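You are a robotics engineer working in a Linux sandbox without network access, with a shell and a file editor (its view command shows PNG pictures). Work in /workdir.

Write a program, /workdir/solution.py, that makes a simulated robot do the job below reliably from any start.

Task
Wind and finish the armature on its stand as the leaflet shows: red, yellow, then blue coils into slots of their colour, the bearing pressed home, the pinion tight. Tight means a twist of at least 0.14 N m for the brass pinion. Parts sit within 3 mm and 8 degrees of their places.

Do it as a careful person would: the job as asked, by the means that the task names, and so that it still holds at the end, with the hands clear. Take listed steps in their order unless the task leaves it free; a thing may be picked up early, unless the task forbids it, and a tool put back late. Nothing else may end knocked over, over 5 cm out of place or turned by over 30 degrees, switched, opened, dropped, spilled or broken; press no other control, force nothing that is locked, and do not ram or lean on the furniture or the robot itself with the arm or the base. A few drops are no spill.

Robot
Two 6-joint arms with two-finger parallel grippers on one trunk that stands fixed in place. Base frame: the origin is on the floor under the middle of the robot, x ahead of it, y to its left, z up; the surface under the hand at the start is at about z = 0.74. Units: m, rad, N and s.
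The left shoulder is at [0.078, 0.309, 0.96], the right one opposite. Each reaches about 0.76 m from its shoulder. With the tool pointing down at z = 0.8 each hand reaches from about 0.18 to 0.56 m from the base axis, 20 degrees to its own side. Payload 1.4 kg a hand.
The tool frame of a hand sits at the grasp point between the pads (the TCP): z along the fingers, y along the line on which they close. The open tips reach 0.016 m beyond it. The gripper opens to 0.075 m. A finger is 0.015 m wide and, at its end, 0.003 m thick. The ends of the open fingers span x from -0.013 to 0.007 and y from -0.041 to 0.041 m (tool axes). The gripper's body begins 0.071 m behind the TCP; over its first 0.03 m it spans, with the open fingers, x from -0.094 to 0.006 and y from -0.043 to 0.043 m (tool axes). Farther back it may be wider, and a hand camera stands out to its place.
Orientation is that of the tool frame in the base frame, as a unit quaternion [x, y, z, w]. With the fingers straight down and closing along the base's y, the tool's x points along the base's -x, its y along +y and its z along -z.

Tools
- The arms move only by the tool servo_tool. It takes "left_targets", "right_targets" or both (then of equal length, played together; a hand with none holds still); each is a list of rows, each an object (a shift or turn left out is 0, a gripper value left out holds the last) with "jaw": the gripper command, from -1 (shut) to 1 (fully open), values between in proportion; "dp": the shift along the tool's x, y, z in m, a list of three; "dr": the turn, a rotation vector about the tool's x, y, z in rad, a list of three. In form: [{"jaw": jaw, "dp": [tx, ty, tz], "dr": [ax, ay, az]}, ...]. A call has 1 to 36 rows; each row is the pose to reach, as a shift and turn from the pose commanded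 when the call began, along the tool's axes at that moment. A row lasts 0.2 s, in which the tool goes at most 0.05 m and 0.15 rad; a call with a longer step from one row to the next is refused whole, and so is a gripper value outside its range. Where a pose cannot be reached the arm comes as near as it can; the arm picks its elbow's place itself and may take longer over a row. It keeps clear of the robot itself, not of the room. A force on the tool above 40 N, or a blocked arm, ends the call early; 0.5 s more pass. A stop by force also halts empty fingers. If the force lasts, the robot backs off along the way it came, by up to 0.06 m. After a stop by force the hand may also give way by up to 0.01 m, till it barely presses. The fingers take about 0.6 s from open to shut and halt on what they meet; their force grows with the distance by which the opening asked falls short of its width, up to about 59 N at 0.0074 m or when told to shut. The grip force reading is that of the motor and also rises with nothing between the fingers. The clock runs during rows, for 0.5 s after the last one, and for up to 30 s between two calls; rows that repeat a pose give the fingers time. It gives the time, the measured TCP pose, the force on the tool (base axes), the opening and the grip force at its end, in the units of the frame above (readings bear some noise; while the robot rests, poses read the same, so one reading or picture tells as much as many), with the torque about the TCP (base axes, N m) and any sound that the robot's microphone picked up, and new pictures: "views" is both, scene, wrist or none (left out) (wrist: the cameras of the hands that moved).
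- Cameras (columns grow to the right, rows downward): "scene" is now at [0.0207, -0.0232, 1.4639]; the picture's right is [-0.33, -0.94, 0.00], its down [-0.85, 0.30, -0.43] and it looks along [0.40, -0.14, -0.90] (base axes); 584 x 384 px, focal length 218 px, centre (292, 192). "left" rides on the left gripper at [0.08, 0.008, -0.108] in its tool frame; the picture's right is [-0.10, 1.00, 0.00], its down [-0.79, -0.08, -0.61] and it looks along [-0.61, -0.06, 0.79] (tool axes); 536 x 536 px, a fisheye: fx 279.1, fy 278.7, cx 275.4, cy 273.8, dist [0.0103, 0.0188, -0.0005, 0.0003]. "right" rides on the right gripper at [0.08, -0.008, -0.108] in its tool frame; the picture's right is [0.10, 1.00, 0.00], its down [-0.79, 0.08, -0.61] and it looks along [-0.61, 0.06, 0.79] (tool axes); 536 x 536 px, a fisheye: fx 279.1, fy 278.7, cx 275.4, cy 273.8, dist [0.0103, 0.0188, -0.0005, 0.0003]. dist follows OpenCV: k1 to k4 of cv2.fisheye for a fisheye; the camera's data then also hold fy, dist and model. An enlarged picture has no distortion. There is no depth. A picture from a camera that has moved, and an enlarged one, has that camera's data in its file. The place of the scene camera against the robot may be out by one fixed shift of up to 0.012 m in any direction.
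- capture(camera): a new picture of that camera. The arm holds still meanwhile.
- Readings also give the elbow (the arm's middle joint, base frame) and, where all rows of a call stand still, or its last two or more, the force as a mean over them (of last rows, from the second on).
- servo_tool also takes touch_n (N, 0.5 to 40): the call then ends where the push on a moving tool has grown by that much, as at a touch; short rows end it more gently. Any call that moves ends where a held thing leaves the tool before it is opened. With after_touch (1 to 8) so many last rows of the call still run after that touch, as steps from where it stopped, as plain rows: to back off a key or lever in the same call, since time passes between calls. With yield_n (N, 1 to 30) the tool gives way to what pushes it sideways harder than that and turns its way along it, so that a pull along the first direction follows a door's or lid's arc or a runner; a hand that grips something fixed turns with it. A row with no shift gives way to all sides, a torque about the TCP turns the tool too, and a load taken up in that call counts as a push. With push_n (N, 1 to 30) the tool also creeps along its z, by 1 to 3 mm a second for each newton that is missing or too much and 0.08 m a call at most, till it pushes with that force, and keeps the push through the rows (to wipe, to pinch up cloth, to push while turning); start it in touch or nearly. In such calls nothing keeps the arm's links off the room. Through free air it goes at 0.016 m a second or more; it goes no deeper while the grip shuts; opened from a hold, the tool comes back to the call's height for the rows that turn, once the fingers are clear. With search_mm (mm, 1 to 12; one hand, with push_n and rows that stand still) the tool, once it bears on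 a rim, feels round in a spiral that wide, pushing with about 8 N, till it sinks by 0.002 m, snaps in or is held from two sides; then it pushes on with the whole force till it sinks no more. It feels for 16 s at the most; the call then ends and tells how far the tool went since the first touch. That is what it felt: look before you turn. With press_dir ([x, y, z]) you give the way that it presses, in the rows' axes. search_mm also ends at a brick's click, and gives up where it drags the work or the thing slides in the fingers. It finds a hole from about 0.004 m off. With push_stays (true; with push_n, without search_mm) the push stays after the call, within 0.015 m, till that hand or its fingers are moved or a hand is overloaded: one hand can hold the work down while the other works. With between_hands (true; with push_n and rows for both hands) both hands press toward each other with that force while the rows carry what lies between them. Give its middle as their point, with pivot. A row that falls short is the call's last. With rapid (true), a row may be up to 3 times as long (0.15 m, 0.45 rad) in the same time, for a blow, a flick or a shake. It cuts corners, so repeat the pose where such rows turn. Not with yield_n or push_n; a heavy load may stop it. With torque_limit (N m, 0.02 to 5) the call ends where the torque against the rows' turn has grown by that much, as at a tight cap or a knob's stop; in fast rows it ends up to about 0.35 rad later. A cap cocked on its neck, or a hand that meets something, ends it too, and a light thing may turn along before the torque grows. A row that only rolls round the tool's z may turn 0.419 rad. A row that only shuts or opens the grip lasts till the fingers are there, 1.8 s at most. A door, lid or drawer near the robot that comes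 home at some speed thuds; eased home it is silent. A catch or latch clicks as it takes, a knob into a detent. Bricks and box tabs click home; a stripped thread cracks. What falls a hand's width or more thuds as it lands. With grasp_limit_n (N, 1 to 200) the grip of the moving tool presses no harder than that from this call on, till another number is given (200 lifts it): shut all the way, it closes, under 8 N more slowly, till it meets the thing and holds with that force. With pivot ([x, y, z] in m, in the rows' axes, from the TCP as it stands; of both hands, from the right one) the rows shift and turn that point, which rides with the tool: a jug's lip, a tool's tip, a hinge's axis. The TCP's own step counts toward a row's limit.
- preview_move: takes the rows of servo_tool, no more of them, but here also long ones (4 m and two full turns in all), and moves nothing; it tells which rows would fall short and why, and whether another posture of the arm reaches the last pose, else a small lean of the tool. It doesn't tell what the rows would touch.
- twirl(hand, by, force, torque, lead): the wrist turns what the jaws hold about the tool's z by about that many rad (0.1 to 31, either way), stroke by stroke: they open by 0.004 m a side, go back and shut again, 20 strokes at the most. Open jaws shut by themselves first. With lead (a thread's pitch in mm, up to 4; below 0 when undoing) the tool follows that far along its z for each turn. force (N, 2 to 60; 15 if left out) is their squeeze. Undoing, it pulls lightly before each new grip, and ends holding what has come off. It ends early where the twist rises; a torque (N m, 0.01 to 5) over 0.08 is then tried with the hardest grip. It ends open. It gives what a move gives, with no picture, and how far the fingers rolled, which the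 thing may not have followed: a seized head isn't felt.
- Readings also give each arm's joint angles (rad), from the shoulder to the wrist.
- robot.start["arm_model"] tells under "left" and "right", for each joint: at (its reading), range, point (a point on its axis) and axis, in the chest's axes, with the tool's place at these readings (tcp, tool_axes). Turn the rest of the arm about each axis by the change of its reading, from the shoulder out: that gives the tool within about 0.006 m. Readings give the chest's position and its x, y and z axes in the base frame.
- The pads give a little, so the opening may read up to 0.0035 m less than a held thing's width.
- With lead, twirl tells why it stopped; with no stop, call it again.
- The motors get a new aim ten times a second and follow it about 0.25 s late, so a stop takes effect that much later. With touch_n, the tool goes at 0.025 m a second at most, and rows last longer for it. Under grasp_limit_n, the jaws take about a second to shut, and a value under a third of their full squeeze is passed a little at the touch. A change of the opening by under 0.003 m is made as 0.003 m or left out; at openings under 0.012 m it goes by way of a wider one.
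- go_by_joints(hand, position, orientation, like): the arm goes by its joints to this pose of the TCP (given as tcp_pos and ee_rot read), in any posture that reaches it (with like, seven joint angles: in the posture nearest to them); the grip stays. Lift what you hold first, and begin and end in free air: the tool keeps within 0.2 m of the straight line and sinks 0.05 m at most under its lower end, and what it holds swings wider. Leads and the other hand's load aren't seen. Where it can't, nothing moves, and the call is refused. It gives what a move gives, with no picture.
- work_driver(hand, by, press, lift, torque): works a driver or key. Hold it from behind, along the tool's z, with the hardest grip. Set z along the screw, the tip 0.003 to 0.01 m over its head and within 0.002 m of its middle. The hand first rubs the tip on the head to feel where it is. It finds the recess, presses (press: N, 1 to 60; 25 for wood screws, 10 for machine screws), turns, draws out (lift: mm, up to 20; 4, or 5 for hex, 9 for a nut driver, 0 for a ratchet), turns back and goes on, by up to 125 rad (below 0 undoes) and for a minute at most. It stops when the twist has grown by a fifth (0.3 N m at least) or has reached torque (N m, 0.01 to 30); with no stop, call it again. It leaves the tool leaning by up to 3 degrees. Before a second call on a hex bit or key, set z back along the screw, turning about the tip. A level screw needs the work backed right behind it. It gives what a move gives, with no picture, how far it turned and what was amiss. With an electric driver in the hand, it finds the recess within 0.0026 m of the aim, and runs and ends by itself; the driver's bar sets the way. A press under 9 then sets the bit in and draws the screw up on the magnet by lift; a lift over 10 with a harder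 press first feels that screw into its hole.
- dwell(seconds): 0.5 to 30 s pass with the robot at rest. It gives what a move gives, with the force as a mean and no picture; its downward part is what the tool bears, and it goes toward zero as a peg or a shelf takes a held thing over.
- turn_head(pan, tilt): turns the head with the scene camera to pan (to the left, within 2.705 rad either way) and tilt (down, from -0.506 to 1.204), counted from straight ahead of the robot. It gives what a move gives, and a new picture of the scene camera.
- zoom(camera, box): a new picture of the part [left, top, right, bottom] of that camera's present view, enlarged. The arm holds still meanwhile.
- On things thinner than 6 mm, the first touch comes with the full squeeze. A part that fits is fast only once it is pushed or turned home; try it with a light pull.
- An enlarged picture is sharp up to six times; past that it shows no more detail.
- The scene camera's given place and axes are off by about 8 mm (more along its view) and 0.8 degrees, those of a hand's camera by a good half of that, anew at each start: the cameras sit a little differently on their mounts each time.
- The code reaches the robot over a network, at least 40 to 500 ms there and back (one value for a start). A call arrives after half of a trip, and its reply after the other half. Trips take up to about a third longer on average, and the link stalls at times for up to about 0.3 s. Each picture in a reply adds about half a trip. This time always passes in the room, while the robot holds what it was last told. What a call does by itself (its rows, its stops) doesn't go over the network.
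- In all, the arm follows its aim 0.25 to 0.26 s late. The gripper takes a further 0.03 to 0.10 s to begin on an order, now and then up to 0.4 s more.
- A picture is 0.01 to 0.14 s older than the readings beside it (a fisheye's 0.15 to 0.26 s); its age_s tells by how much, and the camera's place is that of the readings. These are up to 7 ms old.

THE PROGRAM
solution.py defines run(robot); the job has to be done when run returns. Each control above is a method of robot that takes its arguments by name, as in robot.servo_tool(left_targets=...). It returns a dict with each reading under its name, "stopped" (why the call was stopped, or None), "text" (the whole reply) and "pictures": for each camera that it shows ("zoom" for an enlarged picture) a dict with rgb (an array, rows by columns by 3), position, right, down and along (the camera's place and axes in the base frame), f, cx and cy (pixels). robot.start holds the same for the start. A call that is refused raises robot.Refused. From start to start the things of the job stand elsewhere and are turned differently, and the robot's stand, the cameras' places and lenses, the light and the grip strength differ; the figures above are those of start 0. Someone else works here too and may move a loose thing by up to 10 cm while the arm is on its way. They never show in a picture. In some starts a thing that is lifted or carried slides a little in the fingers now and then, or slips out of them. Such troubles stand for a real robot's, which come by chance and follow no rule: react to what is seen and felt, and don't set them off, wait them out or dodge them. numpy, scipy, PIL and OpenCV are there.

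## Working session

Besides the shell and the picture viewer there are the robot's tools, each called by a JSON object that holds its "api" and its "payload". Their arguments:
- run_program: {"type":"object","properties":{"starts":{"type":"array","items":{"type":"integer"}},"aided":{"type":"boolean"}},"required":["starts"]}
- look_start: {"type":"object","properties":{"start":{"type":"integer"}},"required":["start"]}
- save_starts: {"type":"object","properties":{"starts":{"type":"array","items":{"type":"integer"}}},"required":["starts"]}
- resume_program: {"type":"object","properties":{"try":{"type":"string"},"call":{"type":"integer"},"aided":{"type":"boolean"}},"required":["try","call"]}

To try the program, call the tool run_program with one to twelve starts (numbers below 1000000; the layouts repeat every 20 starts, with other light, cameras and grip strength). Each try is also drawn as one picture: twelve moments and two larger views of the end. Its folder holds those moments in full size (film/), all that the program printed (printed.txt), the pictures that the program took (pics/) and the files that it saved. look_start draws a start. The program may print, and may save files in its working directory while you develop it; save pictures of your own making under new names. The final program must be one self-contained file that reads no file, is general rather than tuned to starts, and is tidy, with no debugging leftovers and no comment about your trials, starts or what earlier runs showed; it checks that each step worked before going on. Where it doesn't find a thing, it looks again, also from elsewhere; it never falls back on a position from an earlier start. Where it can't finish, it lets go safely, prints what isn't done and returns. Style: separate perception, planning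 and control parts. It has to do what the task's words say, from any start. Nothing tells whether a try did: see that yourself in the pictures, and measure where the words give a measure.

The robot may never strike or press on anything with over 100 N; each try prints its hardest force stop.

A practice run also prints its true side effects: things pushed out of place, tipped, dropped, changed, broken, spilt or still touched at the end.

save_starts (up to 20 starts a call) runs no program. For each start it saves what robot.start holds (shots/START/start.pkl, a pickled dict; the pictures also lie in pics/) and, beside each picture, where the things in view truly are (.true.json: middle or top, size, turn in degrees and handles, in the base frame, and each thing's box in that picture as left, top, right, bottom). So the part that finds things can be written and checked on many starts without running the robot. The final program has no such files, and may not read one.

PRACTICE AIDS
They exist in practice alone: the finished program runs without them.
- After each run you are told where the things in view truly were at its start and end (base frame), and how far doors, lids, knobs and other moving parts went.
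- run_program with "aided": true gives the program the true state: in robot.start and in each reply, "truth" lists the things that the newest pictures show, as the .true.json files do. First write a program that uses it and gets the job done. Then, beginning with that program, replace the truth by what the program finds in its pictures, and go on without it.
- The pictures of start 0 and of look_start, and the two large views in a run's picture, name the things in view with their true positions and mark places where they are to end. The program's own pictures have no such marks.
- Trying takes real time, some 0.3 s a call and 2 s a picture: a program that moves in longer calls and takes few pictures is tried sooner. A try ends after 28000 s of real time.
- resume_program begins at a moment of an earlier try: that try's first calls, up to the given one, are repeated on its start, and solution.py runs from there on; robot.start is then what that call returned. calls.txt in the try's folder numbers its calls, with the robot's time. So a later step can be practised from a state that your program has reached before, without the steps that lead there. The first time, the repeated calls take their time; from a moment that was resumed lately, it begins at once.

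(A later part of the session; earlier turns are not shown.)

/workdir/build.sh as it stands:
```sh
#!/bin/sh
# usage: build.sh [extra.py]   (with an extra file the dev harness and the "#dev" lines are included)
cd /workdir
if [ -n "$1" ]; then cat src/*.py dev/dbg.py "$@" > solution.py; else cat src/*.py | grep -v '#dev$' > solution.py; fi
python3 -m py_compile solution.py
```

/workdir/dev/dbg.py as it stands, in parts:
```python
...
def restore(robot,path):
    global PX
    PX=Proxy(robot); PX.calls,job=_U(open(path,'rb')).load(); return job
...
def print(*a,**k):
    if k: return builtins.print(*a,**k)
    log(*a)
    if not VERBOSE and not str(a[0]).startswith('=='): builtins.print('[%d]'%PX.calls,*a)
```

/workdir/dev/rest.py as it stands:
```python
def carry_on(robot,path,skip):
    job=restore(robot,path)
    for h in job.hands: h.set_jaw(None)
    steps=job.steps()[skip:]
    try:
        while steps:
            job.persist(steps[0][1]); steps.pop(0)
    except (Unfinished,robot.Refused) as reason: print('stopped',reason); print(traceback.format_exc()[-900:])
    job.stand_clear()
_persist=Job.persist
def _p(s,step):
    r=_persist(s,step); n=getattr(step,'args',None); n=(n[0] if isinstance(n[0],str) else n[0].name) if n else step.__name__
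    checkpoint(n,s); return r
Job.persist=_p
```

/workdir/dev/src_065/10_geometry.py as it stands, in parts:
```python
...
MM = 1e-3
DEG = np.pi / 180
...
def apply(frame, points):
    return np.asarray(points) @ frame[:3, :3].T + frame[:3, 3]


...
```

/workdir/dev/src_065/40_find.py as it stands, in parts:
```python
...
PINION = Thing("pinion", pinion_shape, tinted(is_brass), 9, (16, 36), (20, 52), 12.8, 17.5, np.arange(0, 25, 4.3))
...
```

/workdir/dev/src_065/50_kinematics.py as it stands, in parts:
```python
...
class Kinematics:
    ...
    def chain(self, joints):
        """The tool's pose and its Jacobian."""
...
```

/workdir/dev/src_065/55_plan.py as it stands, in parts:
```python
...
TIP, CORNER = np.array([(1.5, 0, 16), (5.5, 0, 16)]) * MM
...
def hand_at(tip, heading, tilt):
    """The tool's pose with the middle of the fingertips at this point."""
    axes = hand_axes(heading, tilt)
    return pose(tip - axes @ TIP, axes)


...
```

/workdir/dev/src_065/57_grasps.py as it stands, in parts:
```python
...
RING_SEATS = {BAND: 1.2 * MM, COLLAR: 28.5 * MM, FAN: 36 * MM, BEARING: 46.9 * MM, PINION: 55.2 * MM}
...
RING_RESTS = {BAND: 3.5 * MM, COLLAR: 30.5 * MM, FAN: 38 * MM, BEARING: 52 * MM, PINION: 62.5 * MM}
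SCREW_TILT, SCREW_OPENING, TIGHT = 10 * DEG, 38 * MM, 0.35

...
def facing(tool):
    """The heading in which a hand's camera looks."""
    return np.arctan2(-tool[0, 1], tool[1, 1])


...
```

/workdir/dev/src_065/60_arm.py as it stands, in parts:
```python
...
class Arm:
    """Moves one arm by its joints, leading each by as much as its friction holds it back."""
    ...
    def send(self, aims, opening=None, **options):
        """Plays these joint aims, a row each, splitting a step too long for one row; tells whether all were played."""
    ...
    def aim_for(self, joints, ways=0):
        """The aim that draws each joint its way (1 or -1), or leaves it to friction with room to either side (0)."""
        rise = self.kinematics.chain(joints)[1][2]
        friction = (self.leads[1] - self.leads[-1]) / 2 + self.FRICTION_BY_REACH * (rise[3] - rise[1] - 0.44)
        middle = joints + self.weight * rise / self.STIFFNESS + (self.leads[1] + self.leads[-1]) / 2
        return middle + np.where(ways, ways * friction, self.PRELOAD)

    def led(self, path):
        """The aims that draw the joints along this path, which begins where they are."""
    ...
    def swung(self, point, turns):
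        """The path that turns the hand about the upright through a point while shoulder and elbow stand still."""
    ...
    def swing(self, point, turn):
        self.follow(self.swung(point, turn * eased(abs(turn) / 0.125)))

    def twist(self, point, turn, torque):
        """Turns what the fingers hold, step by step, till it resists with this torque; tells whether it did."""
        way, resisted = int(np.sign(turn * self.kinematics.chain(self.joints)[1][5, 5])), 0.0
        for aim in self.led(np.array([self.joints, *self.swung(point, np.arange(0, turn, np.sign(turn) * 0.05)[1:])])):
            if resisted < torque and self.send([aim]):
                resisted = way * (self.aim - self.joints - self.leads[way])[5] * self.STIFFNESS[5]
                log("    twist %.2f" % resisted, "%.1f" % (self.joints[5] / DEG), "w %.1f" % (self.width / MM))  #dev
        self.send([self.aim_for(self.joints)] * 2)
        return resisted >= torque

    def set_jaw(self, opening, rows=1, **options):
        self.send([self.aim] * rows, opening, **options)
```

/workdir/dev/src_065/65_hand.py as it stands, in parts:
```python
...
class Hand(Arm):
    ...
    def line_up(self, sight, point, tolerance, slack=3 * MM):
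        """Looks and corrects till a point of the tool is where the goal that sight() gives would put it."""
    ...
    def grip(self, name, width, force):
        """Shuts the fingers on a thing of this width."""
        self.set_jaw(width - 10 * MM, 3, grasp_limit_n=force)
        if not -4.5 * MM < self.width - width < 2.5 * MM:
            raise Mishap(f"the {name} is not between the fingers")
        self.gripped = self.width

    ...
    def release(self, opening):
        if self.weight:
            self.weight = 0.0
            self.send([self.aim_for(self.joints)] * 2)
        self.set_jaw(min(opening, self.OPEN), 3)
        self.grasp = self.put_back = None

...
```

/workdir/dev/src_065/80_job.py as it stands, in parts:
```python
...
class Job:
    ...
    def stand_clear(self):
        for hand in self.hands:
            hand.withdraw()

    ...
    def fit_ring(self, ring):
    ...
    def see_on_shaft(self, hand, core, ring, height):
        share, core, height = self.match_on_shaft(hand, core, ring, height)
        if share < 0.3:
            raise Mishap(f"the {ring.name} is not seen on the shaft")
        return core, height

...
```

```bash
cd /workdir && python3 - <<'E'
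import re,glob,numpy as np
for r in sorted(glob.glob('runs/05[69]*')):
    L=[l for l in open(r+'/log.txt') if 'twist' in l]
    rep=open(r+'/replies.txt').read()
    def tq(c):
        i=rep.index('[%d] servo'%c); return eval(re.search(r'right_torque: (\[.*?\])',rep[i:]).group(1))[2]
    last=L[-7:]; cs=[int(re.match(r'\[(\d+)',l).group(1)) for l in last]
    print(r[5:],'est',[l.split()[2] for l in last],'Tz',[tq(c) for c in cs], 'crack' in rep)
E
```

```text
056_start54 est ['0.16', '0.19', '0.25', '0.24', '0.29', '0.34', '0.36'] Tz [0.19, 0.22, 0.25, 0.24, 0.31, 0.29, 0.36] False
056_start55 est ['0.19', '0.20', '0.24', '0.25', '-0.01', '0.26', '0.40'] Tz [0.28, 0.29, 0.32, 0.32, 0.15, 0.35, 0.58] False
056_start63 est ['-0.01', '0.24', '0.28', '0.29', '0.33', '0.33', '0.56'] Tz [0.04, 0.27, 0.31, 0.32, 0.33, 0.32, 0.62] False
056_start64 est ['0.20', '0.18', '0.21', '0.20', '0.30', '0.32', '0.35'] Tz [0.21, 0.25, 0.26, 0.31, 0.33, 0.32, 0.37] False
056_start65 est ['0.20', '0.23', '0.24', '0.26', '0.27', '0.30', '0.43'] Tz [0.27, 0.29, 0.28, 0.32, 0.32, 0.37, 0.51] False
056_start66 est ['0.20', '0.24', '0.26', '0.30', '0.32', '0.33', '0.40'] Tz [0.21, 0.31, 0.32, 0.37, 0.33, 0.36, 0.46] False
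056_start67 est ['0.18', '0.24', '0.27', '0.29', '0.32', '0.35', '0.36'] Tz [0.19, 0.22, 0.25, 0.34, 0.36, 0.31, 0.31] False
056_start68 est ['0.19', '0.25', '0.24', '0.30', '0.28', '0.32', '0.35'] Tz [0.19, 0.19, 0.26, 0.24, 0.27, 0.3, 0.34] False
056_start69 est ['0.20', '0.25', '0.25', '0.24', '0.32', '0.31', '0.37'] Tz [0.19, 0.24, 0.27, 0.36, 0.3, 0.32, 0.47] False
056_start70 est ['-0.02', '0.21', '0.26', '0.28', '0.33', '0.33', '0.36'] Tz [0.04, 0.22, 0.24, 0.28, 0.3, 0.28, 0.33] False
056_start71 est ['0.25', '0.26', '0.32', '-0.01', '0.32', '0.34', '0.36'] Tz [0.18, 0.23, 0.25, 0.05, 0.32, 0.33, 0.35] False
056_start72 est ['0.16', '0.23', '0.24', '0.28', '0.30', '0.30', '0.36'] Tz [0.14, 0.18, 0.2, 0.21, 0.26, 0.27, 0.34] False
059_start73 est ['-0.03', '0.21', '0.28', '0.31', '0.34', '0.30', '0.70'] Tz [0.03, 0.28, 0.28, 0.3, 0.31, 0.3, 0.77] False
059_start74 est ['0.22', '0.26', '0.28', '0.29', '0.34', '0.32', '0.35'] Tz [0.22, 0.3, 0.3, 0.32, 0.35, 0.32, 0.37] False
059_start75 est ['-0.03', '0.25', '0.35'] Tz [0.05, 0.28, 0.28] False
059_start76 est ['0.21', '0.23', '0.28', '0.30', '0.29', '0.32', '0.38'] Tz [0.18, 0.21, 0.22, 0.28, 0.28, 0.3, 0.33] False
059_start77 est ['-0.02', '0.23', '0.31', '0.28', '0.34', '0.37'] Tz [0.08, 0.29, 0.31, 0.33, 0.33, 0.38] False
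059_start78 est ['-0.02', '0.21', '0.26', '0.28', '0.35'] Tz [0.05, 0.24, 0.26, 0.29, 0.31] False
059_start79 est ['-0.03', '0.17', '0.22', '0.25', '0.26', '0.36'] Tz [0.09, 0.21, 0.21, 0.26, 0.26, 0.3] False
059_start80 est ['0.21', '0.27', '0.28', '0.26', '0.31', '0.32', '0.37'] Tz [0.22, 0.27, 0.3, 0.3, 0.34, 0.34, 0.46] False
059_start81 est ['0.17', '0.19', '0.24', '0.25', '0.32', '0.35', '0.40'] Tz [0.23, 0.26, 0.31, 0.32, 0.35, 0.33, 0.44] False
059_start82 est ['-0.01', '0.30', '0.33', '0.33', '0.42'] Tz [0.05, 0.32, 0.31, 0.31, 0.46] False
059_start83 est ['0.20', '0.21', '0.30', '0.31', '0.31', '0.33', '0.36'] Tz [0.24, 0.28, 0.3, 0.3, 0.33, 0.32, 0.42] False
059_start84 est ['0.18', '0.27', '0.29', '0.30', '0.30', '0.35', '0.37'] Tz [0.19, 0.21, 0.25, 0.29, 0.32, 0.33, 0.35] False
```

```bash
cd /workdir && for r in 059_start74 059_start77 056_start68 059_start75; do echo $r; sed -n '/--- pinion/,$p' runs/$r/log.txt | grep "twist\|on shaft" | awk '{ if ($2=="twist") printf "%s(%s,%s) ", $3,$4,$6; else printf "\n  h=%s: ", $0 }' | sed 's/\[[0-9]*\]   on shaft//; s/core \[.*\]:/:/' | cut -c1-420 | tail -7; echo; done
```

```text
059_start74
  h= 0.94 [ 0.1 -0.1 58.1] : 
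  h= 0.92 [ 0.1 -0.3 57.5] : 
  h= 0.95 [ 0.1 -0.1 56.9] : 
  h= 0.94 [ 0.2 -0.3 56.3] : 
  h= 0.91 [ 0.1 -0.3 55.7] : 
  h= 0.88 [ 0.2 -0.2 55. ] : -0.02(-86.9,23.8) 0.14(-84.8,23.8) 0.20(-82.3,23.8) 0.22(-79.5,23.8) 0.26(-76.9,23.8) 0.28(-74.1,23.8) 0.29(-71.3,23.8) 0.34(-68.7,23.8) 0.32(-65.8,23.8) 0.35(-63.1,23.6) 
  h= 0.75 [-0.1 -0.1 55.2] : 

059_start77
  h= 0.91 [ 0.  -0.1 58. ] : 
  h= 0.89 [ 0.2 -0.2 57.4] : 
  h= 0.93 [ 0.2 -0.3 56.8] : 
  h= 0.91 [-0.3  0.3 56.1] : 
  h= 0.88 [ 0.1 -0.2 55.5] : 
  h= 0.89 [ 0.  -0.1 55.1] : -0.02(-85.8,23.7) 0.23(-84.2,23.7) 0.31(-81.8,23.7) 0.28(-78.7,23.7) 0.34(-76.2,23.7) 0.37(-73.5,23.7) 
  h= 0.97 [-0.  -0.4 55.3] : 

056_start68
  h= 0.96 [-0.1 -0.  58.1] : 
  h= 0.90 [ 0.2 -0.2 57.5] : 
  h= 0.96 [-0.1 -0.  56.7] : 
  h= 0.93 [ 0.1 -0.3 56.4] : 
  h= 0.93 [ 0.2 -0.1 55.6] : 
  h= 0.90 [-0.  -0.  55.1] : -0.02(-86.5,23.5) 0.19(-84.7,23.5) 0.25(-82.1,23.5) 0.24(-79.2,23.5) 0.30(-76.6,23.5) 0.28(-73.6,23.5) 0.32(-71.0,23.5) 0.35(-68.3,23.5) 
  h= 0.86 [-0.1 -0.  55.5] : 

059_start75
  h= 0.87 [-0.   0.  58.3] : 
  h= 0.93 [ 0.  -0.  57.5] : 
  h= 0.89 [-0.  -0.  56.9] : 
  h= 0.92 [ 0.1 -0.1 56.3] : 
  h= 0.92 [-0.  -0.1 55.8] : 
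  h= 0.93 [-0.1  0.  55.3] : -0.03(-87.7,24.2) 0.25(-86.3,24.2) 0.35(-84.0,24.2) 
  h= 0.94 [-0.3 -0.  55.4] : 
```

```bash
cd /workdir && grep -l "twirl" dev/*.py; grep "checkpoint" runs/059_start75/log.txt | tail -3;  grep "checkpoint" runs/059_start79/log.txt | tail -3
cat > dev/e43.py <<'E'
VERBOSE=False
def stroke(hand,point,turn,limit,tag):
    way=int(np.sign(turn*hand.kinematics.chain(hand.joints)[1][5,5])); out=[]; r=0
    for aim in hand.led(np.array([hand.joints,*hand.swung(point,np.arange(0,turn,np.sign(turn)*0.05)[1:])])):
        if r<limit and hand.send([aim]):
            r=way*(hand.aim-hand.joints-hand.leads[way])[5]*10
            out.append('%.2f/%.2f@%.0f'%(r,hand.reply['right_torque'][2],hand.joints[5]/DEG))
    hand.send([hand.aim_for(hand.joints)]*2); print(tag,' '.join(out))
_tw=Arm.twist; _sw=Arm.swing; N=[0]
def tw(s,point,turn,torque):
    r=_tw(s,point,turn,torque); return r
def sw(s,point,turn):
    if s.width<0.03 and N[0]<2:
        N[0]+=1; s.set_jaw(0.015,3,grasp_limit_n=55); stroke(s,point,turn*0.3,1,'FREE PINION'); return
    return _sw(s,point,turn)
Arm.swing=sw
_st=Job.screw_tight
def st(s,hand,core,ring,height):
    hand=_st(s,hand,core,ring,height); p=lambda: apply(hand.tool,TIP)
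    print('TIGHTENED', [l.split()[2] for l in open('log.txt') if 'twist' in l][-12:])
    hand.swing(p(),-0.5); stroke(hand,p(),-0.4,1,'OPEN JAWS cw'); stroke(hand,p(),0.4,1,'OPEN JAWS ccw')
    core,h=s.see_on_shaft(hand,core,ring,RING_SEATS[ring]); g=hand_at(apply(core,(h+7*MM)*Z),facing(hand.tool),SCREW_TILT)
    hand.line_up(lambda:g,lambda:TIP,1.5*MM,2.5*MM); hand.grip(ring.name,2*ring.radius,55)
    stroke(hand,p(),1.0,0.8,'UNDO'); hand.release(SCREW_OPENING); return hand
Job.screw_tight=st
def run(robot):
    carry_on(robot,'/workdir/runs/059_start75/ck_bearing.pkl',9)
E
./build.sh dev/rest.py dev/e43.py
```

```text
[357] == checkpoint fan call 357
[402] == checkpoint bearing call 402
[515] == checkpoint pinion call 515
[358] == checkpoint fan call 358
[411] == checkpoint bearing call 411
[583] == checkpoint pinion call 583
```

```bash
cd /workdir && python3 - <<'E'
s=open('dev/e43.py').read()
s=s[:s.index('def run(robot):')]+'''def run(robot):
    job=restore(robot,'/workdir/runs/059_start75/ck_bearing.pkl'); job.taken={}
    for h in job.hands: h.set_jaw(None)
    job.fit_ring(PINION); job.stand_clear()
'''
open('dev/e43.py','w').write(s)
E
./build.sh dev/e43.py
```

```text
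(no output)
```

{"api": "resume_program", "payload": {"try": "059_start75", "call": 402}}

```text
start 75: the program ran to its end; ended at 1114 s after 258 calls; force stops 0; side effects: none; picture: runs/066_start75/film.png
truly, at the start (base frame, m): unwound core middle [0.53, -0.26, 0.828], turned -70.0 degrees; red sleeved coil middle [0.495, 0.038, 0.768], turned 0.0 degrees; red sleeved coil middle [0.495, 0.08, 0.768], turned 0.0 degrees; yellow sleeved coil middle [0.495, 0.122, 0.772], turned 0.0 degrees; yellow sleeved coil middle [0.495, 0.164, 0.772], turned 0.0 degrees; blue sleeved coil middle [0.495, 0.206, 0.776], turned 0.0 degrees; blue sleeved coil middle [0.495, 0.248, 0.776], turned 0.0 degrees; binding band middle [0.548, -0.35, 0.746], turned -78.0 degrees; shaft collar middle [0.565, -0.102, 0.744], turned -111.0 degrees; cooling fan middle [0.457, -0.36, 0.745], turned -130.0 degrees; ball bearing middle [0.339, -0.413, 0.744], turned -106.0 degrees; brass pinion middle [0.518, -0.46, 0.749], turned -73.0 degrees; leaflet middle [0.732, -0.183, 0.873], turned -81.0 degrees
truly, at the end (base frame, m): unwound core middle [0.455, -0.1, 0.833], turned -88.0 degrees; red sleeved coil middle [0.446, -0.1, 0.834], turned 93.0 degrees; red sleeved coil middle [0.463, -0.099, 0.834], turned -88.0 degrees; yellow sleeved coil middle [0.459, -0.093, 0.838], turned -28.0 degrees; binding band middle [0.455, -0.1, 0.852], turned -44.0 degrees; shaft collar middle [0.455, -0.1, 0.879], turned -120.0 degrees; cooling fan middle [0.454, -0.1, 0.887], turned -94.0 degrees; ball bearing middle [0.455, -0.1, 0.897], turned -56.0 degrees; brass pinion middle [0.454, -0.1, 0.91], turned 23.0 degrees
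[471] FREE PINION -0.02/0.08@-88 0.08/0.07@-86 0.08/0.11@-83 0.11/0.08@-80 0.06/0.13@-77 0.12/0.09@-74 0.06/0.07@-71 0.06/0.12@-68 0.10/0.11@-65 0.04/0.11@-62 0.12/0.10@-60 0.06/0.12@-57 0.07/0.09@-54 0.07/0.11@-51 0.05/0.11@-48 0.08/0.11@-46 0.07/0.13@-43 0.07/0.14@-40 0.09/0.14@-37
[497] FREE PINION -0.03/0.05@-87 0.07/0.10@-85 0.08/0.09@-82 0.12/0.08@-80 0.07/0.11@-76 0.12/0.12@-74 0.12/0.08@-71 0.08/0.10@-68 0.06/0.12@-65 0.09/0.12@-62 0.05/0.10@-59 0.10/0.07@-56 0.08/0.05@-54 0.08/0.08@-51 0.06/0.07@-48 0.08/0.12@-45 0.11/0.12@-42 0.10/0.10@-40 0.09/0.13@-37
[609] TIGHTENED ['0.06', '0.09', '0.14', '0.17', '0.17', '0.19', '0.23', '0.29', '0.33', '0.34', '0.32', '0.63']
[619] OPEN JAWS cw -0.01/0.13@28 0.03/0.06@31 0.06/0.08@33 0.04/0.06@36 0.04/0.09@39 0.07/0.07@42 0.02/0.10@45 0.06/0.08@47
[628] OPEN JAWS ccw -0.05/-0.08@48 0.06/-0.09@45 0.09/-0.09@43 0.07/-0.05@40 0.09/-0.06@37 0.09/-0.09@34 0.03/-0.11@31 0.06/-0.08@29
[652] UNDO -0.07/-0.07@28 0.07/-0.13@26 0.17/-0.30@24 0.30/-0.36@22 0.29/-0.33@19 0.28/-0.37@16 0.24/-0.28@13 0.18/-0.29@10 0.17/-0.24@7 0.16/-0.19@5 0.14/-0.15@2 0.11/-0.16@-1 0.08/-0.14@-4 0.06/-0.13@-7 0.07/-0.12@-10 0.08/-0.11@-12 0.03/-0.12@-15 0.06/-0.11@-18 0.08/-0.12@-21 0.07/-0.06@-23
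```

```bash
cd /workdir && sed -i 's/np.sign(turn) \* 0.05)\[1:\]/np.sign(turn) * 0.035)[1:]/' src/60_arm.py && sed -i 's/SCREW_TILT, SCREW_OPENING, TIGHT = 10 \* DEG, 38 \* MM, 0.35/SCREW_TILT, SCREW_OPENING, TIGHT = 10 * DEG, 38 * MM, 0.38/' src/57_grasps.py && grep -n "0.035)\[1\|TIGHT =" src/*.py | cut -c1-170 && rm -rf runs/05[0-5]* runs/05[78]* && ./build.sh dev/full.py && cat dev/sumlog.py
```

```text
src/57_grasps.py:125:SCREW_TILT, SCREW_OPENING, TIGHT = 10 * DEG, 38 * MM, 0.38
src/60_arm.py:213:        for aim in self.led(np.array([self.joints, *self.swung(point, np.arange(0, turn, np.sign(turn) * 0.035)[1:])])):
# usage: sumlog.py RUN : one summary per start
import sys,glob,re
for d in sorted(glob.glob('/workdir/runs/%s_start*'%sys.argv[1]),key=lambda d:int(d.split('start')[1])):
    try: L=open(d+'/log.txt').read().splitlines()
    except Exception as e: print(d,e); continue
    ck=[l.split()[3] for l in L if '== checkpoint' in l]
    tw=[l.split()[2] for l in L if 'twist' in l]
    sh=[float(m[1]) for l in L if (m:=re.search(r'in hand ([\d.]+)',l))]
    cs=[m[1] for l in L if (m:=re.search(r'coil seated ([\d.]+)',l))]
    on=[m[1] for l in L if (m:=re.search(r'on shaft ([\d.]+)',l))]
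    print(d.split('/')[-1],'last',ck[-1:] ,'twist',tw[-1:],len(tw),'minhand',min(sh or [0]),'coil',min(cs or ['-']),'shaft',min(on or ['-']),'dips',sum('dipped' in l for l in L),'aims',sum('on core' in l for l in L),'pushes',sum('pushed' in l for l in L))
    for l in L:
        m=re.search(r'in hand [\d.]+ \[(.*?)\] \[(.*?)\]',l)
        if m and (max(abs(float(x)) for x in m[1].split())>2.0 or max(abs(float(x)) for x in m[2].split()[:2])>4) or re.search('FINGERS|STOPPED|trying|stopped|Trace|heard (?!snap)',l): print('     ',l[:170])
```

{"api": "run_program", "payload": {"starts": [1017,2318,3659,4020,5281,6442,7703,8864,9125,10386,11547,12708]}}

```text
start 1017: the program ran to its end; ended at 1325 s after 651 calls; force stops 0; side effects: none; picture: runs/067_start1017/film.png
truly, at the start (base frame, m): unwound core middle [0.53, -0.26, 0.828], turned -70.0 degrees; red sleeved coil middle [0.495, 0.038, 0.768], turned 0.0 degrees; red sleeved coil middle [0.495, 0.08, 0.768], turned 0.0 degrees; yellow sleeved coil middle [0.495, 0.122, 0.772], turned 0.0 degrees; yellow sleeved coil middle [0.495, 0.164, 0.772], turned 0.0 degrees; blue sleeved coil middle [0.495, 0.206, 0.776], turned 0.0 degrees; blue sleeved coil middle [0.495, 0.248, 0.776], turned 0.0 degrees; binding band middle [0.529, -0.4, 0.746], turned -119.0 degrees; shaft collar middle [0.368, -0.095, 0.744], turned -111.0 degrees; cooling fan middle [0.344, -0.252, 0.745], turned -70.0 degrees; ball bearing middle [0.414, -0.389, 0.744], turned -79.0 degrees; brass pinion middle [0.402, -0.492, 0.749], turned -62.0 degrees
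truly, at the end (base frame, m): unwound core middle [0.455, -0.1, 0.832], turned -92.0 degrees; red sleeved coil middle [0.447, -0.099, 0.834], turned 88.0 degrees; red sleeved coil middle [0.463, -0.1, 0.834], turned -93.0 degrees; yellow sleeved coil middle [0.459, -0.093, 0.838], turned -32.0 degrees; yellow sleeved coil middle [0.45, -0.107, 0.838], turned 148.0 degrees; binding band middle [0.456, -0.099, 0.852], turned -83.0 degrees; shaft collar middle [0.455, -0.1, 0.879], turned 175.0 degrees; cooling fan middle [0.455, -0.1, 0.887], turned -56.0 degrees; ball bearing middle [0.455, -0.1, 0.897], turned -41.0 degrees; brass pinion middle [0.455, -0.1, 0.91], turned -8.0 degrees
[415]    [415] heard snap

start 2318: the program ran to its end; ended at 1045 s after 560 calls; force stops 0; side effects: none; picture: runs/067_start2318/film.png
truly, at the start (base frame, m): unwound core middle [0.53, -0.26, 0.828], turned -70.0 degrees; red sleeved coil middle [0.495, 0.038, 0.768], turned 0.0 degrees; red sleeved coil middle [0.495, 0.08, 0.768], turned 0.0 degrees; yellow sleeved coil middle [0.495, 0.122, 0.772], turned 0.0 degrees; yellow sleeved coil middle [0.495, 0.164, 0.772], turned 0.0 degrees; blue sleeved coil middle [0.495, 0.206, 0.776], turned 0.0 degrees; blue sleeved coil middle [0.495, 0.248, 0.776], turned 0.0 degrees; binding band middle [0.633, -0.351, 0.746], turned -89.0 degrees; shaft collar middle [0.564, -0.178, 0.744], turned -97.0 degrees; cooling fan middle [0.367, -0.227, 0.745], turned -98.0 degrees; ball bearing middle [0.453, -0.413, 0.744], turned -63.0 degrees; brass pinion middle [0.392, -0.392, 0.749], turned -55.0 degrees
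truly, at the end (base frame, m): unwound core middle [0.455, -0.1, 0.833], turned -92.0 degrees; red sleeved coil middle [0.447, -0.099, 0.834], turned 88.0 degrees; red sleeved coil middle [0.463, -0.101, 0.834], turned -92.0 degrees; yellow sleeved coil middle [0.459, -0.093, 0.838], turned -32.0 degrees; yellow sleeved coil middle [0.45, -0.107, 0.838], turned 148.0 degrees; blue sleeved coil middle [0.451, -0.092, 0.842], turned 28.0 degrees; binding band middle [0.455, -0.099, 0.852], turned -59.0 degrees; shaft collar middle [0.455, -0.1, 0.879], turned -86.0 degrees; cooling fan middle [0.455, -0.1, 0.887], turned -85.0 degrees; ball bearing middle [0.455, -0.1, 0.897], turned -21.0 degrees; brass pinion middle [0.455, -0.1, 0.91], turned -15.0 degrees
[420]    [420] heard snap

start 3659: the program ran to its end; ended at 1251 s after 600 calls; force stops 0; side effects: none; picture: runs/067_start3659/film.png
truly, at the start (base frame, m): unwound core middle [0.53, -0.26, 0.828], turned -70.0 degrees; red sleeved coil middle [0.495, 0.038, 0.768], turned 0.0 degrees; red sleeved coil middle [0.495, 0.08, 0.768], turned 0.0 degrees; yellow sleeved coil middle [0.495, 0.122, 0.772], turned 0.0 degrees; yellow sleeved coil middle [0.495, 0.164, 0.772], turned 0.0 degrees; blue sleeved coil middle [0.495, 0.206, 0.776], turned 0.0 degrees; blue sleeved coil middle [0.495, 0.248, 0.776], turned 0.0 degrees; binding band middle [0.489, -0.416, 0.746], turned -91.0 degrees; shaft collar middle [0.562, -0.104, 0.744], turned -55.0 degrees; cooling fan middle [0.39, -0.322, 0.745], turned -115.0 degrees; ball bearing middle [0.423, -0.401, 0.744], turned -59.0 degrees; brass pinion middle [0.626, -0.37, 0.749], turned -78.0 degrees; leaflet middle [0.707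, -0.051, 0.873], turned -93.0 degrees
truly, at the end (base frame, m): unwound core middle [0.455, -0.1, 0.833], turned -92.0 degrees; red sleeved coil middle [0.446, -0.099, 0.834], turned 88.0 degrees; red sleeved coil middle [0.463, -0.1, 0.834], turned -92.0 degrees; yellow sleeved coil middle [0.459, -0.092, 0.838], turned -33.0 degrees; yellow sleeved coil middle [0.45, -0.107, 0.838], turned 147.0 degrees; blue sleeved coil middle [0.451, -0.092, 0.842], turned 28.0 degrees; binding band middle [0.455, -0.099, 0.852], turned -53.0 degrees; shaft collar middle [0.454, -0.099, 0.879], turned -51.0 degrees; cooling fan middle [0.454, -0.099, 0.887], turned -88.0 degrees; ball bearing middle [0.454, -0.099, 0.897], turned -22.0 degrees; brass pinion middle [0.454, -0.099, 0.91], turned -48.0 degrees
[444]    [444] heard snap

start 4020: the program ran to its end; ended at 1077 s after 591 calls; force stops 0; side effects: none; picture: runs/067_start4020/film.png
truly, at the start (base frame, m): unwound core middle [0.53, -0.26, 0.828], turned -70.0 degrees; red sleeved coil middle [0.495, 0.038, 0.768], turned 0.0 degrees; red sleeved coil middle [0.495, 0.08, 0.768], turned 0.0 degrees; yellow sleeved coil middle [0.495, 0.122, 0.772], turned 0.0 degrees; yellow sleeved coil middle [0.495, 0.164, 0.772], turned 0.0 degrees; blue sleeved coil middle [0.495, 0.206, 0.776], turned 0.0 degrees; blue sleeved coil middle [0.495, 0.248, 0.776], turned 0.0 degrees; binding band middle [0.587, -0.377, 0.746], turned -82.0 degrees; shaft collar middle [0.541, -0.127, 0.744], turned -74.0 degrees; cooling fan middle [0.365, -0.255, 0.745], turned -73.0 degrees; ball bearing middle [0.405, -0.44, 0.744], turned -118.0 degrees; brass pinion middle [0.394, -0.352, 0.749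], turned -117.0 degrees
truly, at the end (base frame, m): unwound core middle [0.455, -0.1, 0.833], turned -92.0 degrees; red sleeved coil middle [0.446, -0.1, 0.834], turned 87.0 degrees; red sleeved coil middle [0.463, -0.1, 0.834], turned -92.0 degrees; yellow sleeved coil middle [0.459, -0.093, 0.838], turned -33.0 degrees; yellow sleeved coil middle [0.45, -0.107, 0.838], turned 148.0 degrees; blue sleeved coil middle [0.451, -0.092, 0.842], turned 28.0 degrees; blue sleeved coil middle [0.459, -0.107, 0.842], turned -152.0 degrees; binding band middle [0.455, -0.1, 0.852], turned -51.0 degrees; shaft collar middle [0.454, -0.1, 0.879], turned -118.0 degrees; cooling fan middle [0.454, -0.099, 0.887], turned -60.0 degrees; ball bearing middle [0.454, -0.1, 0.897], turned -72.0 degrees; brass pinion middle [0.454, -0.1, 0.91], turned -72.0 degrees
[424]    [424] heard snap
[442]    [442] STOPPED stopped in row 7 (right hand): the held thing left the tool; the commanded pose is now the measured one
[442] trying again: stopped in row 7 (right hand): the held thing left the tool; the commanded pose is now the measured one

start 5281: the program ran to its end; ended at 963 s after 520 calls; force stops 0; side effects: none; picture: runs/067_start5281/film.png
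truly, at the start (base frame, m): unwound core middle [0.53, -0.26, 0.828], turned -70.0 degrees; red sleeved coil middle [0.495, 0.038, 0.768], turned 0.0 degrees; red sleeved coil middle [0.495, 0.08, 0.768], turned 0.0 degrees; yellow sleeved coil middle [0.495, 0.122, 0.772], turned 0.0 degrees; yellow sleeved coil middle [0.495, 0.164, 0.772], turned 0.0 degrees; blue sleeved coil middle [0.495, 0.206, 0.776], turned 0.0 degrees; blue sleeved coil middle [0.495, 0.248, 0.776], turned 0.0 degrees; binding band middle [0.519, -0.423, 0.746], turned -88.0 degrees; shaft collar middle [0.339, -0.116, 0.744], turned -93.0 degrees; cooling fan middle [0.434, -0.284, 0.745], turned -73.0 degrees; ball bearing middle [0.455, -0.438, 0.744], turned -68.0 degrees; brass pinion middle [0.386, -0.361, 0.749], turned -103.0 degrees; leaflet middle [0.711, -0.161, 0.873], turned -90.0 degrees
truly, at the end (base frame, m): unwound core middle [0.455, -0.1, 0.833], turned -92.0 degrees; red sleeved coil middle [0.446, -0.1, 0.834], turned 88.0 degrees; red sleeved coil middle [0.463, -0.1, 0.834], turned -92.0 degrees; yellow sleeved coil middle [0.459, -0.093, 0.838], turned -32.0 degrees; yellow sleeved coil middle [0.451, -0.107, 0.838], turned 147.0 degrees; blue sleeved coil middle [0.451, -0.092, 0.842], turned 28.0 degrees; blue sleeved coil middle [0.459, -0.107, 0.842], turned -153.0 degrees; binding band middle [0.456, -0.099, 0.852], turned -48.0 degrees; shaft collar middle [0.454, -0.1, 0.879], turned -104.0 degrees; cooling fan middle [0.454, -0.099, 0.887], turned -52.0 degrees; ball bearing middle [0.454, -0.1, 0.897], turned -23.0 degrees; brass pinion middle [0.454, -0.1, 0.91], turned -67.0 degrees
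[387]    [387] heard snap

start 6442: the program ran to its end; ended at 1229 s after 583 calls; force stops 0; side effects: none; picture: runs/067_start6442/film.png
truly, at the start (base frame, m): unwound core middle [0.53, -0.26, 0.828], turned -70.0 degrees; red sleeved coil middle [0.495, 0.038, 0.768], turned 0.0 degrees; red sleeved coil middle [0.495, 0.08, 0.768], turned 0.0 degrees; yellow sleeved coil middle [0.495, 0.122, 0.772], turned 0.0 degrees; yellow sleeved coil middle [0.495, 0.164, 0.772], turned 0.0 degrees; blue sleeved coil middle [0.495, 0.206, 0.776], turned 0.0 degrees; blue sleeved coil middle [0.495, 0.248, 0.776], turned 0.0 degrees; binding band middle [0.468, -0.395, 0.746], turned -109.0 degrees; shaft collar middle [0.317, -0.109, 0.744], turned -81.0 degrees; cooling fan middle [0.339, -0.214, 0.745], turned -113.0 degrees; ball bearing middle [0.368, -0.319, 0.744], turned -78.0 degrees; brass pinion middle [0.559, -0.455, 0.749], turned -74.0 degrees
truly, at the end (base frame, m): unwound core middle [0.455, -0.1, 0.833], turned -92.0 degrees; red sleeved coil middle [0.447, -0.099, 0.834], turned 88.0 degrees; red sleeved coil middle [0.463, -0.099, 0.834], turned -92.0 degrees; yellow sleeved coil middle [0.459, -0.092, 0.838], turned -33.0 degrees; yellow sleeved coil middle [0.451, -0.107, 0.838], turned 147.0 degrees; blue sleeved coil middle [0.451, -0.092, 0.842], turned 28.0 degrees; binding band middle [0.455, -0.099, 0.852], turned -71.0 degrees; shaft collar middle [0.455, -0.099, 0.879], turned -95.0 degrees; cooling fan middle [0.455, -0.1, 0.887], turned -107.0 degrees; ball bearing middle [0.455, -0.1, 0.897], turned -52.0 degrees; brass pinion middle [0.454, -0.099, 0.91], turned -33.0 degrees
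[432]    [432] heard snap

start 7703: the program ran to its end; ended at 1190 s after 547 calls; force stops 0; side effects: none; picture: runs/067_start7703/film.png
truly, at the start (base frame, m): unwound core middle [0.53, -0.26, 0.828], turned -70.0 degrees; red sleeved coil middle [0.495, 0.038, 0.768], turned 0.0 degrees; red sleeved coil middle [0.495, 0.08, 0.768], turned 0.0 degrees; yellow sleeved coil middle [0.495, 0.122, 0.772], turned 0.0 degrees; yellow sleeved coil middle [0.495, 0.164, 0.772], turned 0.0 degrees; blue sleeved coil middle [0.495, 0.206, 0.776], turned 0.0 degrees; blue sleeved coil middle [0.495, 0.248, 0.776], turned 0.0 degrees; binding band middle [0.549, -0.379, 0.746], turned -127.0 degrees; shaft collar middle [0.323, -0.123, 0.744], turned -88.0 degrees; cooling fan middle [0.375, -0.261, 0.745], turned -71.0 degrees; ball bearing middle [0.364, -0.346, 0.744], turned -111.0 degrees; brass pinion middle [0.625, -0.439, 0.749], turned -65.0 degrees
truly, at the end (base frame, m): unwound core middle [0.455, -0.1, 0.832], turned -92.0 degrees; red sleeved coil middle [0.447, -0.099, 0.834], turned 88.0 degrees; red sleeved coil middle [0.463, -0.101, 0.834], turned -92.0 degrees; yellow sleeved coil middle [0.459, -0.093, 0.838], turned -32.0 degrees; yellow sleeved coil middle [0.451, -0.107, 0.838], turned 148.0 degrees; blue sleeved coil middle [0.451, -0.092, 0.842], turned 28.0 degrees; binding band middle [0.457, -0.1, 0.852], turned -94.0 degrees; shaft collar middle [0.455, -0.1, 0.879], turned -97.0 degrees; cooling fan middle [0.455, -0.1, 0.887], turned -53.0 degrees; ball bearing middle [0.455, -0.1, 0.897], turned -79.0 degrees; brass pinion middle [0.455, -0.1, 0.91], turned -27.0 degrees
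[394]    [394] heard snap

start 8864: the program ran to its end; ended at 1080 s after 561 calls; force stops 0; side effects: none; picture: runs/067_start8864/film.png
truly, at the start (base frame, m): unwound core middle [0.53, -0.26, 0.828], turned -70.0 degrees; red sleeved coil middle [0.495, 0.038, 0.768], turned 0.0 degrees; red sleeved coil middle [0.495, 0.08, 0.768], turned 0.0 degrees; yellow sleeved coil middle [0.495, 0.122, 0.772], turned 0.0 degrees; yellow sleeved coil middle [0.495, 0.164, 0.772], turned 0.0 degrees; blue sleeved coil middle [0.495, 0.206, 0.776], turned 0.0 degrees; blue sleeved coil middle [0.495, 0.248, 0.776], turned 0.0 degrees; binding band middle [0.541, -0.408, 0.746], turned -100.0 degrees; shaft collar middle [0.538, -0.157, 0.744], turned -71.0 degrees; cooling fan middle [0.43, -0.308, 0.745], turned -55.0 degrees; ball bearing middle [0.393, -0.427, 0.744], turned -59.0 degrees; brass pinion middle [0.404, -0.487, 0.749], turned -106.0 degrees
truly, at the end (base frame, m): unwound core middle [0.455, -0.1, 0.833], turned -92.0 degrees; red sleeved coil middle [0.447, -0.099, 0.834], turned 88.0 degrees; red sleeved coil middle [0.464, -0.1, 0.834], turned -93.0 degrees; yellow sleeved coil middle [0.46, -0.093, 0.838], turned -32.0 degrees; yellow sleeved coil middle [0.451, -0.107, 0.838], turned 147.0 degrees; binding band middle [0.456, -0.099, 0.852], turned -62.0 degrees; shaft collar middle [0.456, -0.1, 0.879], turned -78.0 degrees; cooling fan middle [0.456, -0.1, 0.887], turned -30.0 degrees; ball bearing middle [0.456, -0.1, 0.897], turned -13.0 degrees; brass pinion middle [0.456, -0.1, 0.91], turned -52.0 degrees
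[407]    [407] heard snap

start 9125: the program ran to its end; ended at 1185 s after 615 calls; force stops 0; side effects: none; picture: runs/067_start9125/film.png
truly, at the start (base frame, m): unwound core middle [0.53, -0.26, 0.828], turned -70.0 degrees; red sleeved coil middle [0.495, 0.038, 0.768], turned 0.0 degrees; red sleeved coil middle [0.495, 0.08, 0.768], turned 0.0 degrees; yellow sleeved coil middle [0.495, 0.122, 0.772], turned 0.0 degrees; yellow sleeved coil middle [0.495, 0.164, 0.772], turned 0.0 degrees; blue sleeved coil middle [0.495, 0.206, 0.776], turned 0.0 degrees; blue sleeved coil middle [0.495, 0.248, 0.776], turned 0.0 degrees; binding band middle [0.515, -0.349, 0.746], turned -82.0 degrees; shaft collar middle [0.565, -0.095, 0.744], turned -79.0 degrees; cooling fan middle [0.346, -0.284, 0.745], turned -125.0 degrees; ball bearing middle [0.494, -0.441, 0.744], turned -101.0 degrees; brass pinion middle [0.637, -0.396, 0.749], turned -63.0 degrees
truly, at the end (base frame, m): unwound core middle [0.455, -0.099, 0.833], turned -92.0 degrees; red sleeved coil middle [0.446, -0.099, 0.834], turned 88.0 degrees; red sleeved coil middle [0.463, -0.1, 0.834], turned -92.0 degrees; yellow sleeved coil middle [0.459, -0.092, 0.838], turned -33.0 degrees; yellow sleeved coil middle [0.45, -0.106, 0.838], turned 148.0 degrees; blue sleeved coil middle [0.451, -0.092, 0.842], turned 28.0 degrees; binding band middle [0.455, -0.098, 0.852], turned -51.0 degrees; shaft collar middle [0.454, -0.099, 0.879], turned -121.0 degrees; cooling fan middle [0.454, -0.099, 0.887], turned -104.0 degrees; ball bearing middle [0.454, -0.099, 0.897], turned -61.0 degrees; brass pinion middle [0.454, -0.099, 0.91], turned -30.0 degrees
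[55] trying again: the core does not sit in its stand
[476]    [476] heard snap

start 10386: the program ran to its end; ended at 976 s after 514 calls; force stops 0; side effects: none; picture: runs/067_start10386/film.png
truly, at the start (base frame, m): unwound core middle [0.53, -0.26, 0.828], turned -70.0 degrees; red sleeved coil middle [0.495, 0.038, 0.768], turned 0.0 degrees; red sleeved coil middle [0.495, 0.08, 0.768], turned 0.0 degrees; yellow sleeved coil middle [0.495, 0.122, 0.772], turned 0.0 degrees; yellow sleeved coil middle [0.495, 0.164, 0.772], turned 0.0 degrees; blue sleeved coil middle [0.495, 0.206, 0.776], turned 0.0 degrees; blue sleeved coil middle [0.495, 0.248, 0.776], turned 0.0 degrees; binding band middle [0.599, -0.396, 0.746], turned -108.0 degrees; shaft collar middle [0.41, -0.208, 0.744], turned -62.0 degrees; cooling fan middle [0.422, -0.284, 0.745], turned -93.0 degrees; ball bearing middle [0.487, -0.417, 0.744], turned -91.0 degrees; brass pinion middle [0.427, -0.394, 0.749], turned -96.0 degrees
truly, at the end (base frame, m): unwound core middle [0.455, -0.1, 0.832], turned -92.0 degrees; red sleeved coil middle [0.447, -0.1, 0.834], turned 88.0 degrees; red sleeved coil middle [0.463, -0.1, 0.834], turned -92.0 degrees; yellow sleeved coil middle [0.459, -0.093, 0.838], turned -33.0 degrees; yellow sleeved coil middle [0.45, -0.107, 0.838], turned 148.0 degrees; blue sleeved coil middle [0.451, -0.092, 0.842], turned 28.0 degrees; binding band middle [0.456, -0.099, 0.852], turned -72.0 degrees; shaft collar middle [0.455, -0.1, 0.879], turned -52.0 degrees; cooling fan middle [0.455, -0.101, 0.887], turned -70.0 degrees; ball bearing middle [0.455, -0.1, 0.897], turned -50.0 degrees; brass pinion middle [0.455,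 -0.1, 0.91], turned -56.0 degrees
[376]    [376] heard snap

start 11547: the program ran to its end; ended at 1114 s after 620 calls; force stops 0; side effects: none; picture: runs/067_start11547/film.png
truly, at the start (base frame, m): unwound core middle [0.53, -0.26, 0.828], turned -70.0 degrees; red sleeved coil middle [0.495, 0.038, 0.768], turned 0.0 degrees; red sleeved coil middle [0.495, 0.08, 0.768], turned 0.0 degrees; yellow sleeved coil middle [0.495, 0.122, 0.772], turned 0.0 degrees; yellow sleeved coil middle [0.495, 0.164, 0.772], turned 0.0 degrees; blue sleeved coil middle [0.495, 0.206, 0.776], turned 0.0 degrees; blue sleeved coil middle [0.495, 0.248, 0.776], turned 0.0 degrees; binding band middle [0.532, -0.362, 0.746], turned -102.0 degrees; shaft collar middle [0.539, -0.086, 0.744], turned -115.0 degrees; cooling fan middle [0.407, -0.361, 0.745], turned -97.0 degrees; ball bearing middle [0.353, -0.274, 0.744], turned -58.0 degrees; brass pinion middle [0.543, -0.446, 0.749], turned -125.0 degrees
truly, at the end (base frame, m): unwound core middle [0.455, -0.1, 0.833], turned -92.0 degrees; red sleeved coil middle [0.447, -0.1, 0.834], turned 88.0 degrees; red sleeved coil middle [0.463, -0.1, 0.834], turned -93.0 degrees; yellow sleeved coil middle [0.459, -0.093, 0.838], turned -32.0 degrees; yellow sleeved coil middle [0.451, -0.107, 0.838], turned 147.0 degrees; blue sleeved coil middle [0.451, -0.093, 0.842], turned 28.0 degrees; blue sleeved coil middle [0.459, -0.108, 0.842], turned -152.0 degrees; binding band middle [0.456, -0.101, 0.852], turned -69.0 degrees; shaft collar middle [0.455, -0.1, 0.879], turned -128.0 degrees; cooling fan middle [0.455, -0.1, 0.887], turned -61.0 degrees; ball bearing middle [0.455, -0.1, 0.897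], turned -37.0 degrees; brass pinion middle [0.455, -0.1, 0.91], turned -83.0 degrees
[54] trying again: the core does not sit in its stand
[490]    [490] heard snap

start 12708: the program ran to its end; ended at 1076 s after 566 calls; force stops 0; side effects: none; picture: runs/067_start12708/film.png
truly, at the start (base frame, m): unwound core middle [0.53, -0.26, 0.828], turned -70.0 degrees; red sleeved coil middle [0.495, 0.038, 0.768], turned 0.0 degrees; red sleeved coil middle [0.495, 0.08, 0.768], turned 0.0 degrees; yellow sleeved coil middle [0.495, 0.122, 0.772], turned 0.0 degrees; yellow sleeved coil middle [0.495, 0.164, 0.772], turned 0.0 degrees; blue sleeved coil middle [0.495, 0.206, 0.776], turned 0.0 degrees; blue sleeved coil middle [0.495, 0.248, 0.776], turned 0.0 degrees; binding band middle [0.553, -0.417, 0.746], turned -102.0 degrees; shaft collar middle [0.425, -0.26, 0.744], turned -102.0 degrees; cooling fan middle [0.466, -0.359, 0.745], turned -99.0 degrees; ball bearing middle [0.399, -0.395, 0.744], turned -106.0 degrees; brass pinion middle [0.39, -0.478, 0.749], turned -79.0 degrees
truly, at the end (base frame, m): unwound core middle [0.455, -0.1, 0.833], turned -92.0 degrees; red sleeved coil middle [0.463, -0.101, 0.834], turned -92.0 degrees; red sleeved coil middle [0.446, -0.1, 0.834], turned 88.0 degrees; yellow sleeved coil middle [0.459, -0.093, 0.838], turned -32.0 degrees; yellow sleeved coil middle [0.451, -0.107, 0.838], turned 147.0 degrees; blue sleeved coil middle [0.451, -0.092, 0.842], turned 28.0 degrees; binding band middle [0.456, -0.1, 0.852], turned -64.0 degrees; shaft collar middle [0.455, -0.1, 0.879], turned -82.0 degrees; cooling fan middle [0.454, -0.1, 0.887], turned -66.0 degrees; ball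 bearing middle [0.454, -0.1, 0.897], turned -68.0 degrees; brass pinion middle [0.454, -0.1, 0.91], turned -26.0 degrees
[415]    [415] heard snap
```

```bash
cd /workdir && python3 dev/sumlog.py 067 | cut -c1-150; for s in 9125 11547; do grep "core over\|core seated\|trying\|found core\|--- core" runs/067_start$s/log.txt | cut -c1-110 | head -22; done
```

```text
067_start1017 last ['pinion'] twist ['0.65'] 98 minhand 0.39 coil 0.36 shaft 0.61 dips 9 aims 16 pushes 1
      [78]   in hand 0.98 [-1.9 -0.1 -2.3] [-0.2  0.5  0. ]
      [165]   in hand 0.91 [ 0.   0.8 -2.1] [ 0.8 -0.2  0. ]
067_start2318 last ['pinion'] twist ['0.57'] 11 minhand 0.47 coil 0.32 shaft 0.59 dips 8 aims 15 pushes 1
      [229]   in hand 0.85 [ 0.1 -0.6  2.7] [ 0.2  0.5 -0.1]
067_start3659 last ['pinion'] twist ['0.47'] 15 minhand 0.52 coil 0.39 shaft 0.07 dips 10 aims 17 pushes 1
      [128]   in hand 0.86 [-0.5 -0.4 -2.3] [-1.1  1.   0.6]
      [157]   in hand 0.90 [ 0.   0.6 -2.1] [ 0.7 -0.3 -0. ]
067_start4020 last ['pinion'] twist ['0.56'] 12 minhand 0.5 coil 0.38 shaft 0.14 dips 7 aims 14 pushes 1
      [226]   in hand 0.90 [ 0.1  2.1 -0. ] [ 1.  -0.2 -0.2]
      [442]    [442] STOPPED stopped in row 7 (right hand): the held thing left the tool; the commanded pose is now the measured one
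      [442] trying again: stopped in row 7 (right hand): the held thing left the tool; the commanded pose is now the measured one
067_start5281 last ['pinion'] twist ['0.63'] 13 minhand 0.49 coil 0.37 shaft 0.12 dips 8 aims 15 pushes 1
      [73]   in hand 0.94 [0.2 0.1 2.6] [ 0.4 -0.5  0.3]
067_start6442 last ['pinion'] twist ['0.68'] 8 minhand 0.51 coil 0.45 shaft 0.11 dips 7 aims 18 pushes 1
      [125]   in hand 0.85 [-0.7 -0.7 -2.9] [-0.7  0.8  0.6]
067_start7703 last ['pinion'] twist ['0.43'] 15 minhand 0.52 coil 0.42 shaft 0.60 dips 7 aims 18 pushes 1
067_start8864 last ['pinion'] twist ['0.48'] 13 minhand 0.5 coil 0.47 shaft 0.52 dips 7 aims 15 pushes 1
      [158]   in hand 0.85 [-0.3 -0.5  2.2] [-0.  -0.   0.6]
067_start9125 last ['pinion'] twist ['0.46'] 12 minhand 0.5 coil 0.36 shaft 0.09 dips 9 aims 21 pushes 1
      [55] trying again: the core does not sit in its stand
      [87]   in hand 0.98 [-1.3 -0.8 -2.1] [-0.2  0.4  0.1]
      [254]   in hand 0.92 [ 0.4 -0.5  2.6] [-0.8 -0.7  0.1]
067_start10386 last ['pinion'] twist ['0.68'] 16 minhand 0.51 coil 0.42 shaft 0.42 dips 7 aims 11 pushes 1
067_start11547 last ['pinion'] twist ['0.39'] 12 minhand 0.55 coil 0.43 shaft 0.55 dips 8 aims 15 pushes 1
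      [54] trying again: the core does not sit in its stand
      [173]   in hand 0.86 [0.1 0.1 2.9] [-2.1  1.3  1.1]
      [345]   in hand 0.70 [-1.8 -1.4 -2.6] [ 0.2 -0.7  1. ]
067_start12708 last ['pinion'] twist ['0.40'] 14 minhand 0.47 coil 0.45 shaft 0.56 dips 7 aims 17 pushes 1
      [120]   in hand 0.92 [ 0.2 -0.5  3.2] [-0.1 -0.3 -0.1]
      [219]   in hand 0.93 [-0.4 -0.   2.5] [-0.2  0.5  0.3]
[7]   found core [ 522.3 -259.9  842. ] 0.68 0.89
[28] --- core right 30 10
[38]   core over stand [-1.2  2.3 43.4] [-0.7  1.2  0.1]
[41]   core over stand [-2.1  0.1 44.6] [-1.2  1.5 -0.1]
[44]   core over stand [ 0.5  1.3 37. ] [-0.7  0.6  0.1]
[47]   core over stand [ 1.2  1.5 16.7] [-0.7  0.4  0.1]
[49]   core over stand [ 1.2  1.5 16.7] [-0.7  0.4  0.1]
[52]   core over stand [ 0.3  1.  -2. ] [-0.5  0.2  0.1]
[55]   core seated [ 2.6 -4.  -2.5] [2.  2.2 0.2]
[55] trying again: the core does not sit in its stand
[61]   found core [451.3 -96.4 842. ] 0.58 0.96
[76] --- core right 32 30
[87]   core over stand [-1.  -1.5 46.8] [-1.4  1.  -0. ]
[90]   core over stand [ 0.6  1.4 49.2] [-0.7  0.4  0. ]
[93]   core over stand [ 0.   1.2 37.4] [-0.6  0.3  0. ]
[96]   core over stand [ 1.2  1.3 14.8] [-0.5  0.3  0.1]
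[98]   core over stand [ 1.1  1.4 14.8] [-0.6  0.4  0. ]
[101]   core over stand [ 0.3  0.8 -1.7] [-0.6  0.4 -0. ]
[104]   core seated [-0.9 -0.7 -2.6] [-0.4  0.4  0.1]
[7]   found core [ 534.9 -267.7  842. ] 0.81 0.89
[27] --- core right 21 1
[37]   core over stand [-2.  -2.5 45.1] [-0.5  1.2  0.1]
[40]   core over stand [-2.6 -1.7 48. ] [-0.7  1.2 -0.4]
[43]   core over stand [-0.2  1.6 36.6] [-0.6  0.4  0.1]
[46]   core over stand [ 0.5  1.2 15.3] [-0.6  0.3  0.1]
[48]   core over stand [ 0.3  1.2 15.3] [-0.6  0.1  0.1]
[51]   core over stand [-0.1  0.8 -2.2] [-0.5 -0.1  0.1]
[54]   core seated [ 2.9 -3.4 -3.2] [1.8 2.3 0.1]
[54] trying again: the core does not sit in its stand
[60]   found core [ 458.5 -105.3  842. ] 0.54 0.96
[75] --- core right 32 31
[86]   core over stand [-2.3 -3.4 41.9] [-2.   1.7 -0.1]
[89]   core over stand [-0.9  2.3 49.2] [-1.1  1.3  0.2]
[92]   core over stand [ 1.   1.5 47.2] [-1.3  0.9 -0. ]
[95]   core over stand [ 0.6  1.1 36.1] [-1.   0.5  0. ]
[98]   core over stand [ 0.5  1.1 15.2] [-0.7  0.4  0.1]
[100]   core over stand [ 0.7  1.2 15.2] [-0.7  0.4  0.1]
[103]   core over stand [ 0.3  1.1 -1.9] [-0.8  0.3  0. ]
[106]   core seated [-0.6 -1.3 -3.1] [-0.5  0.4  0. ]
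```

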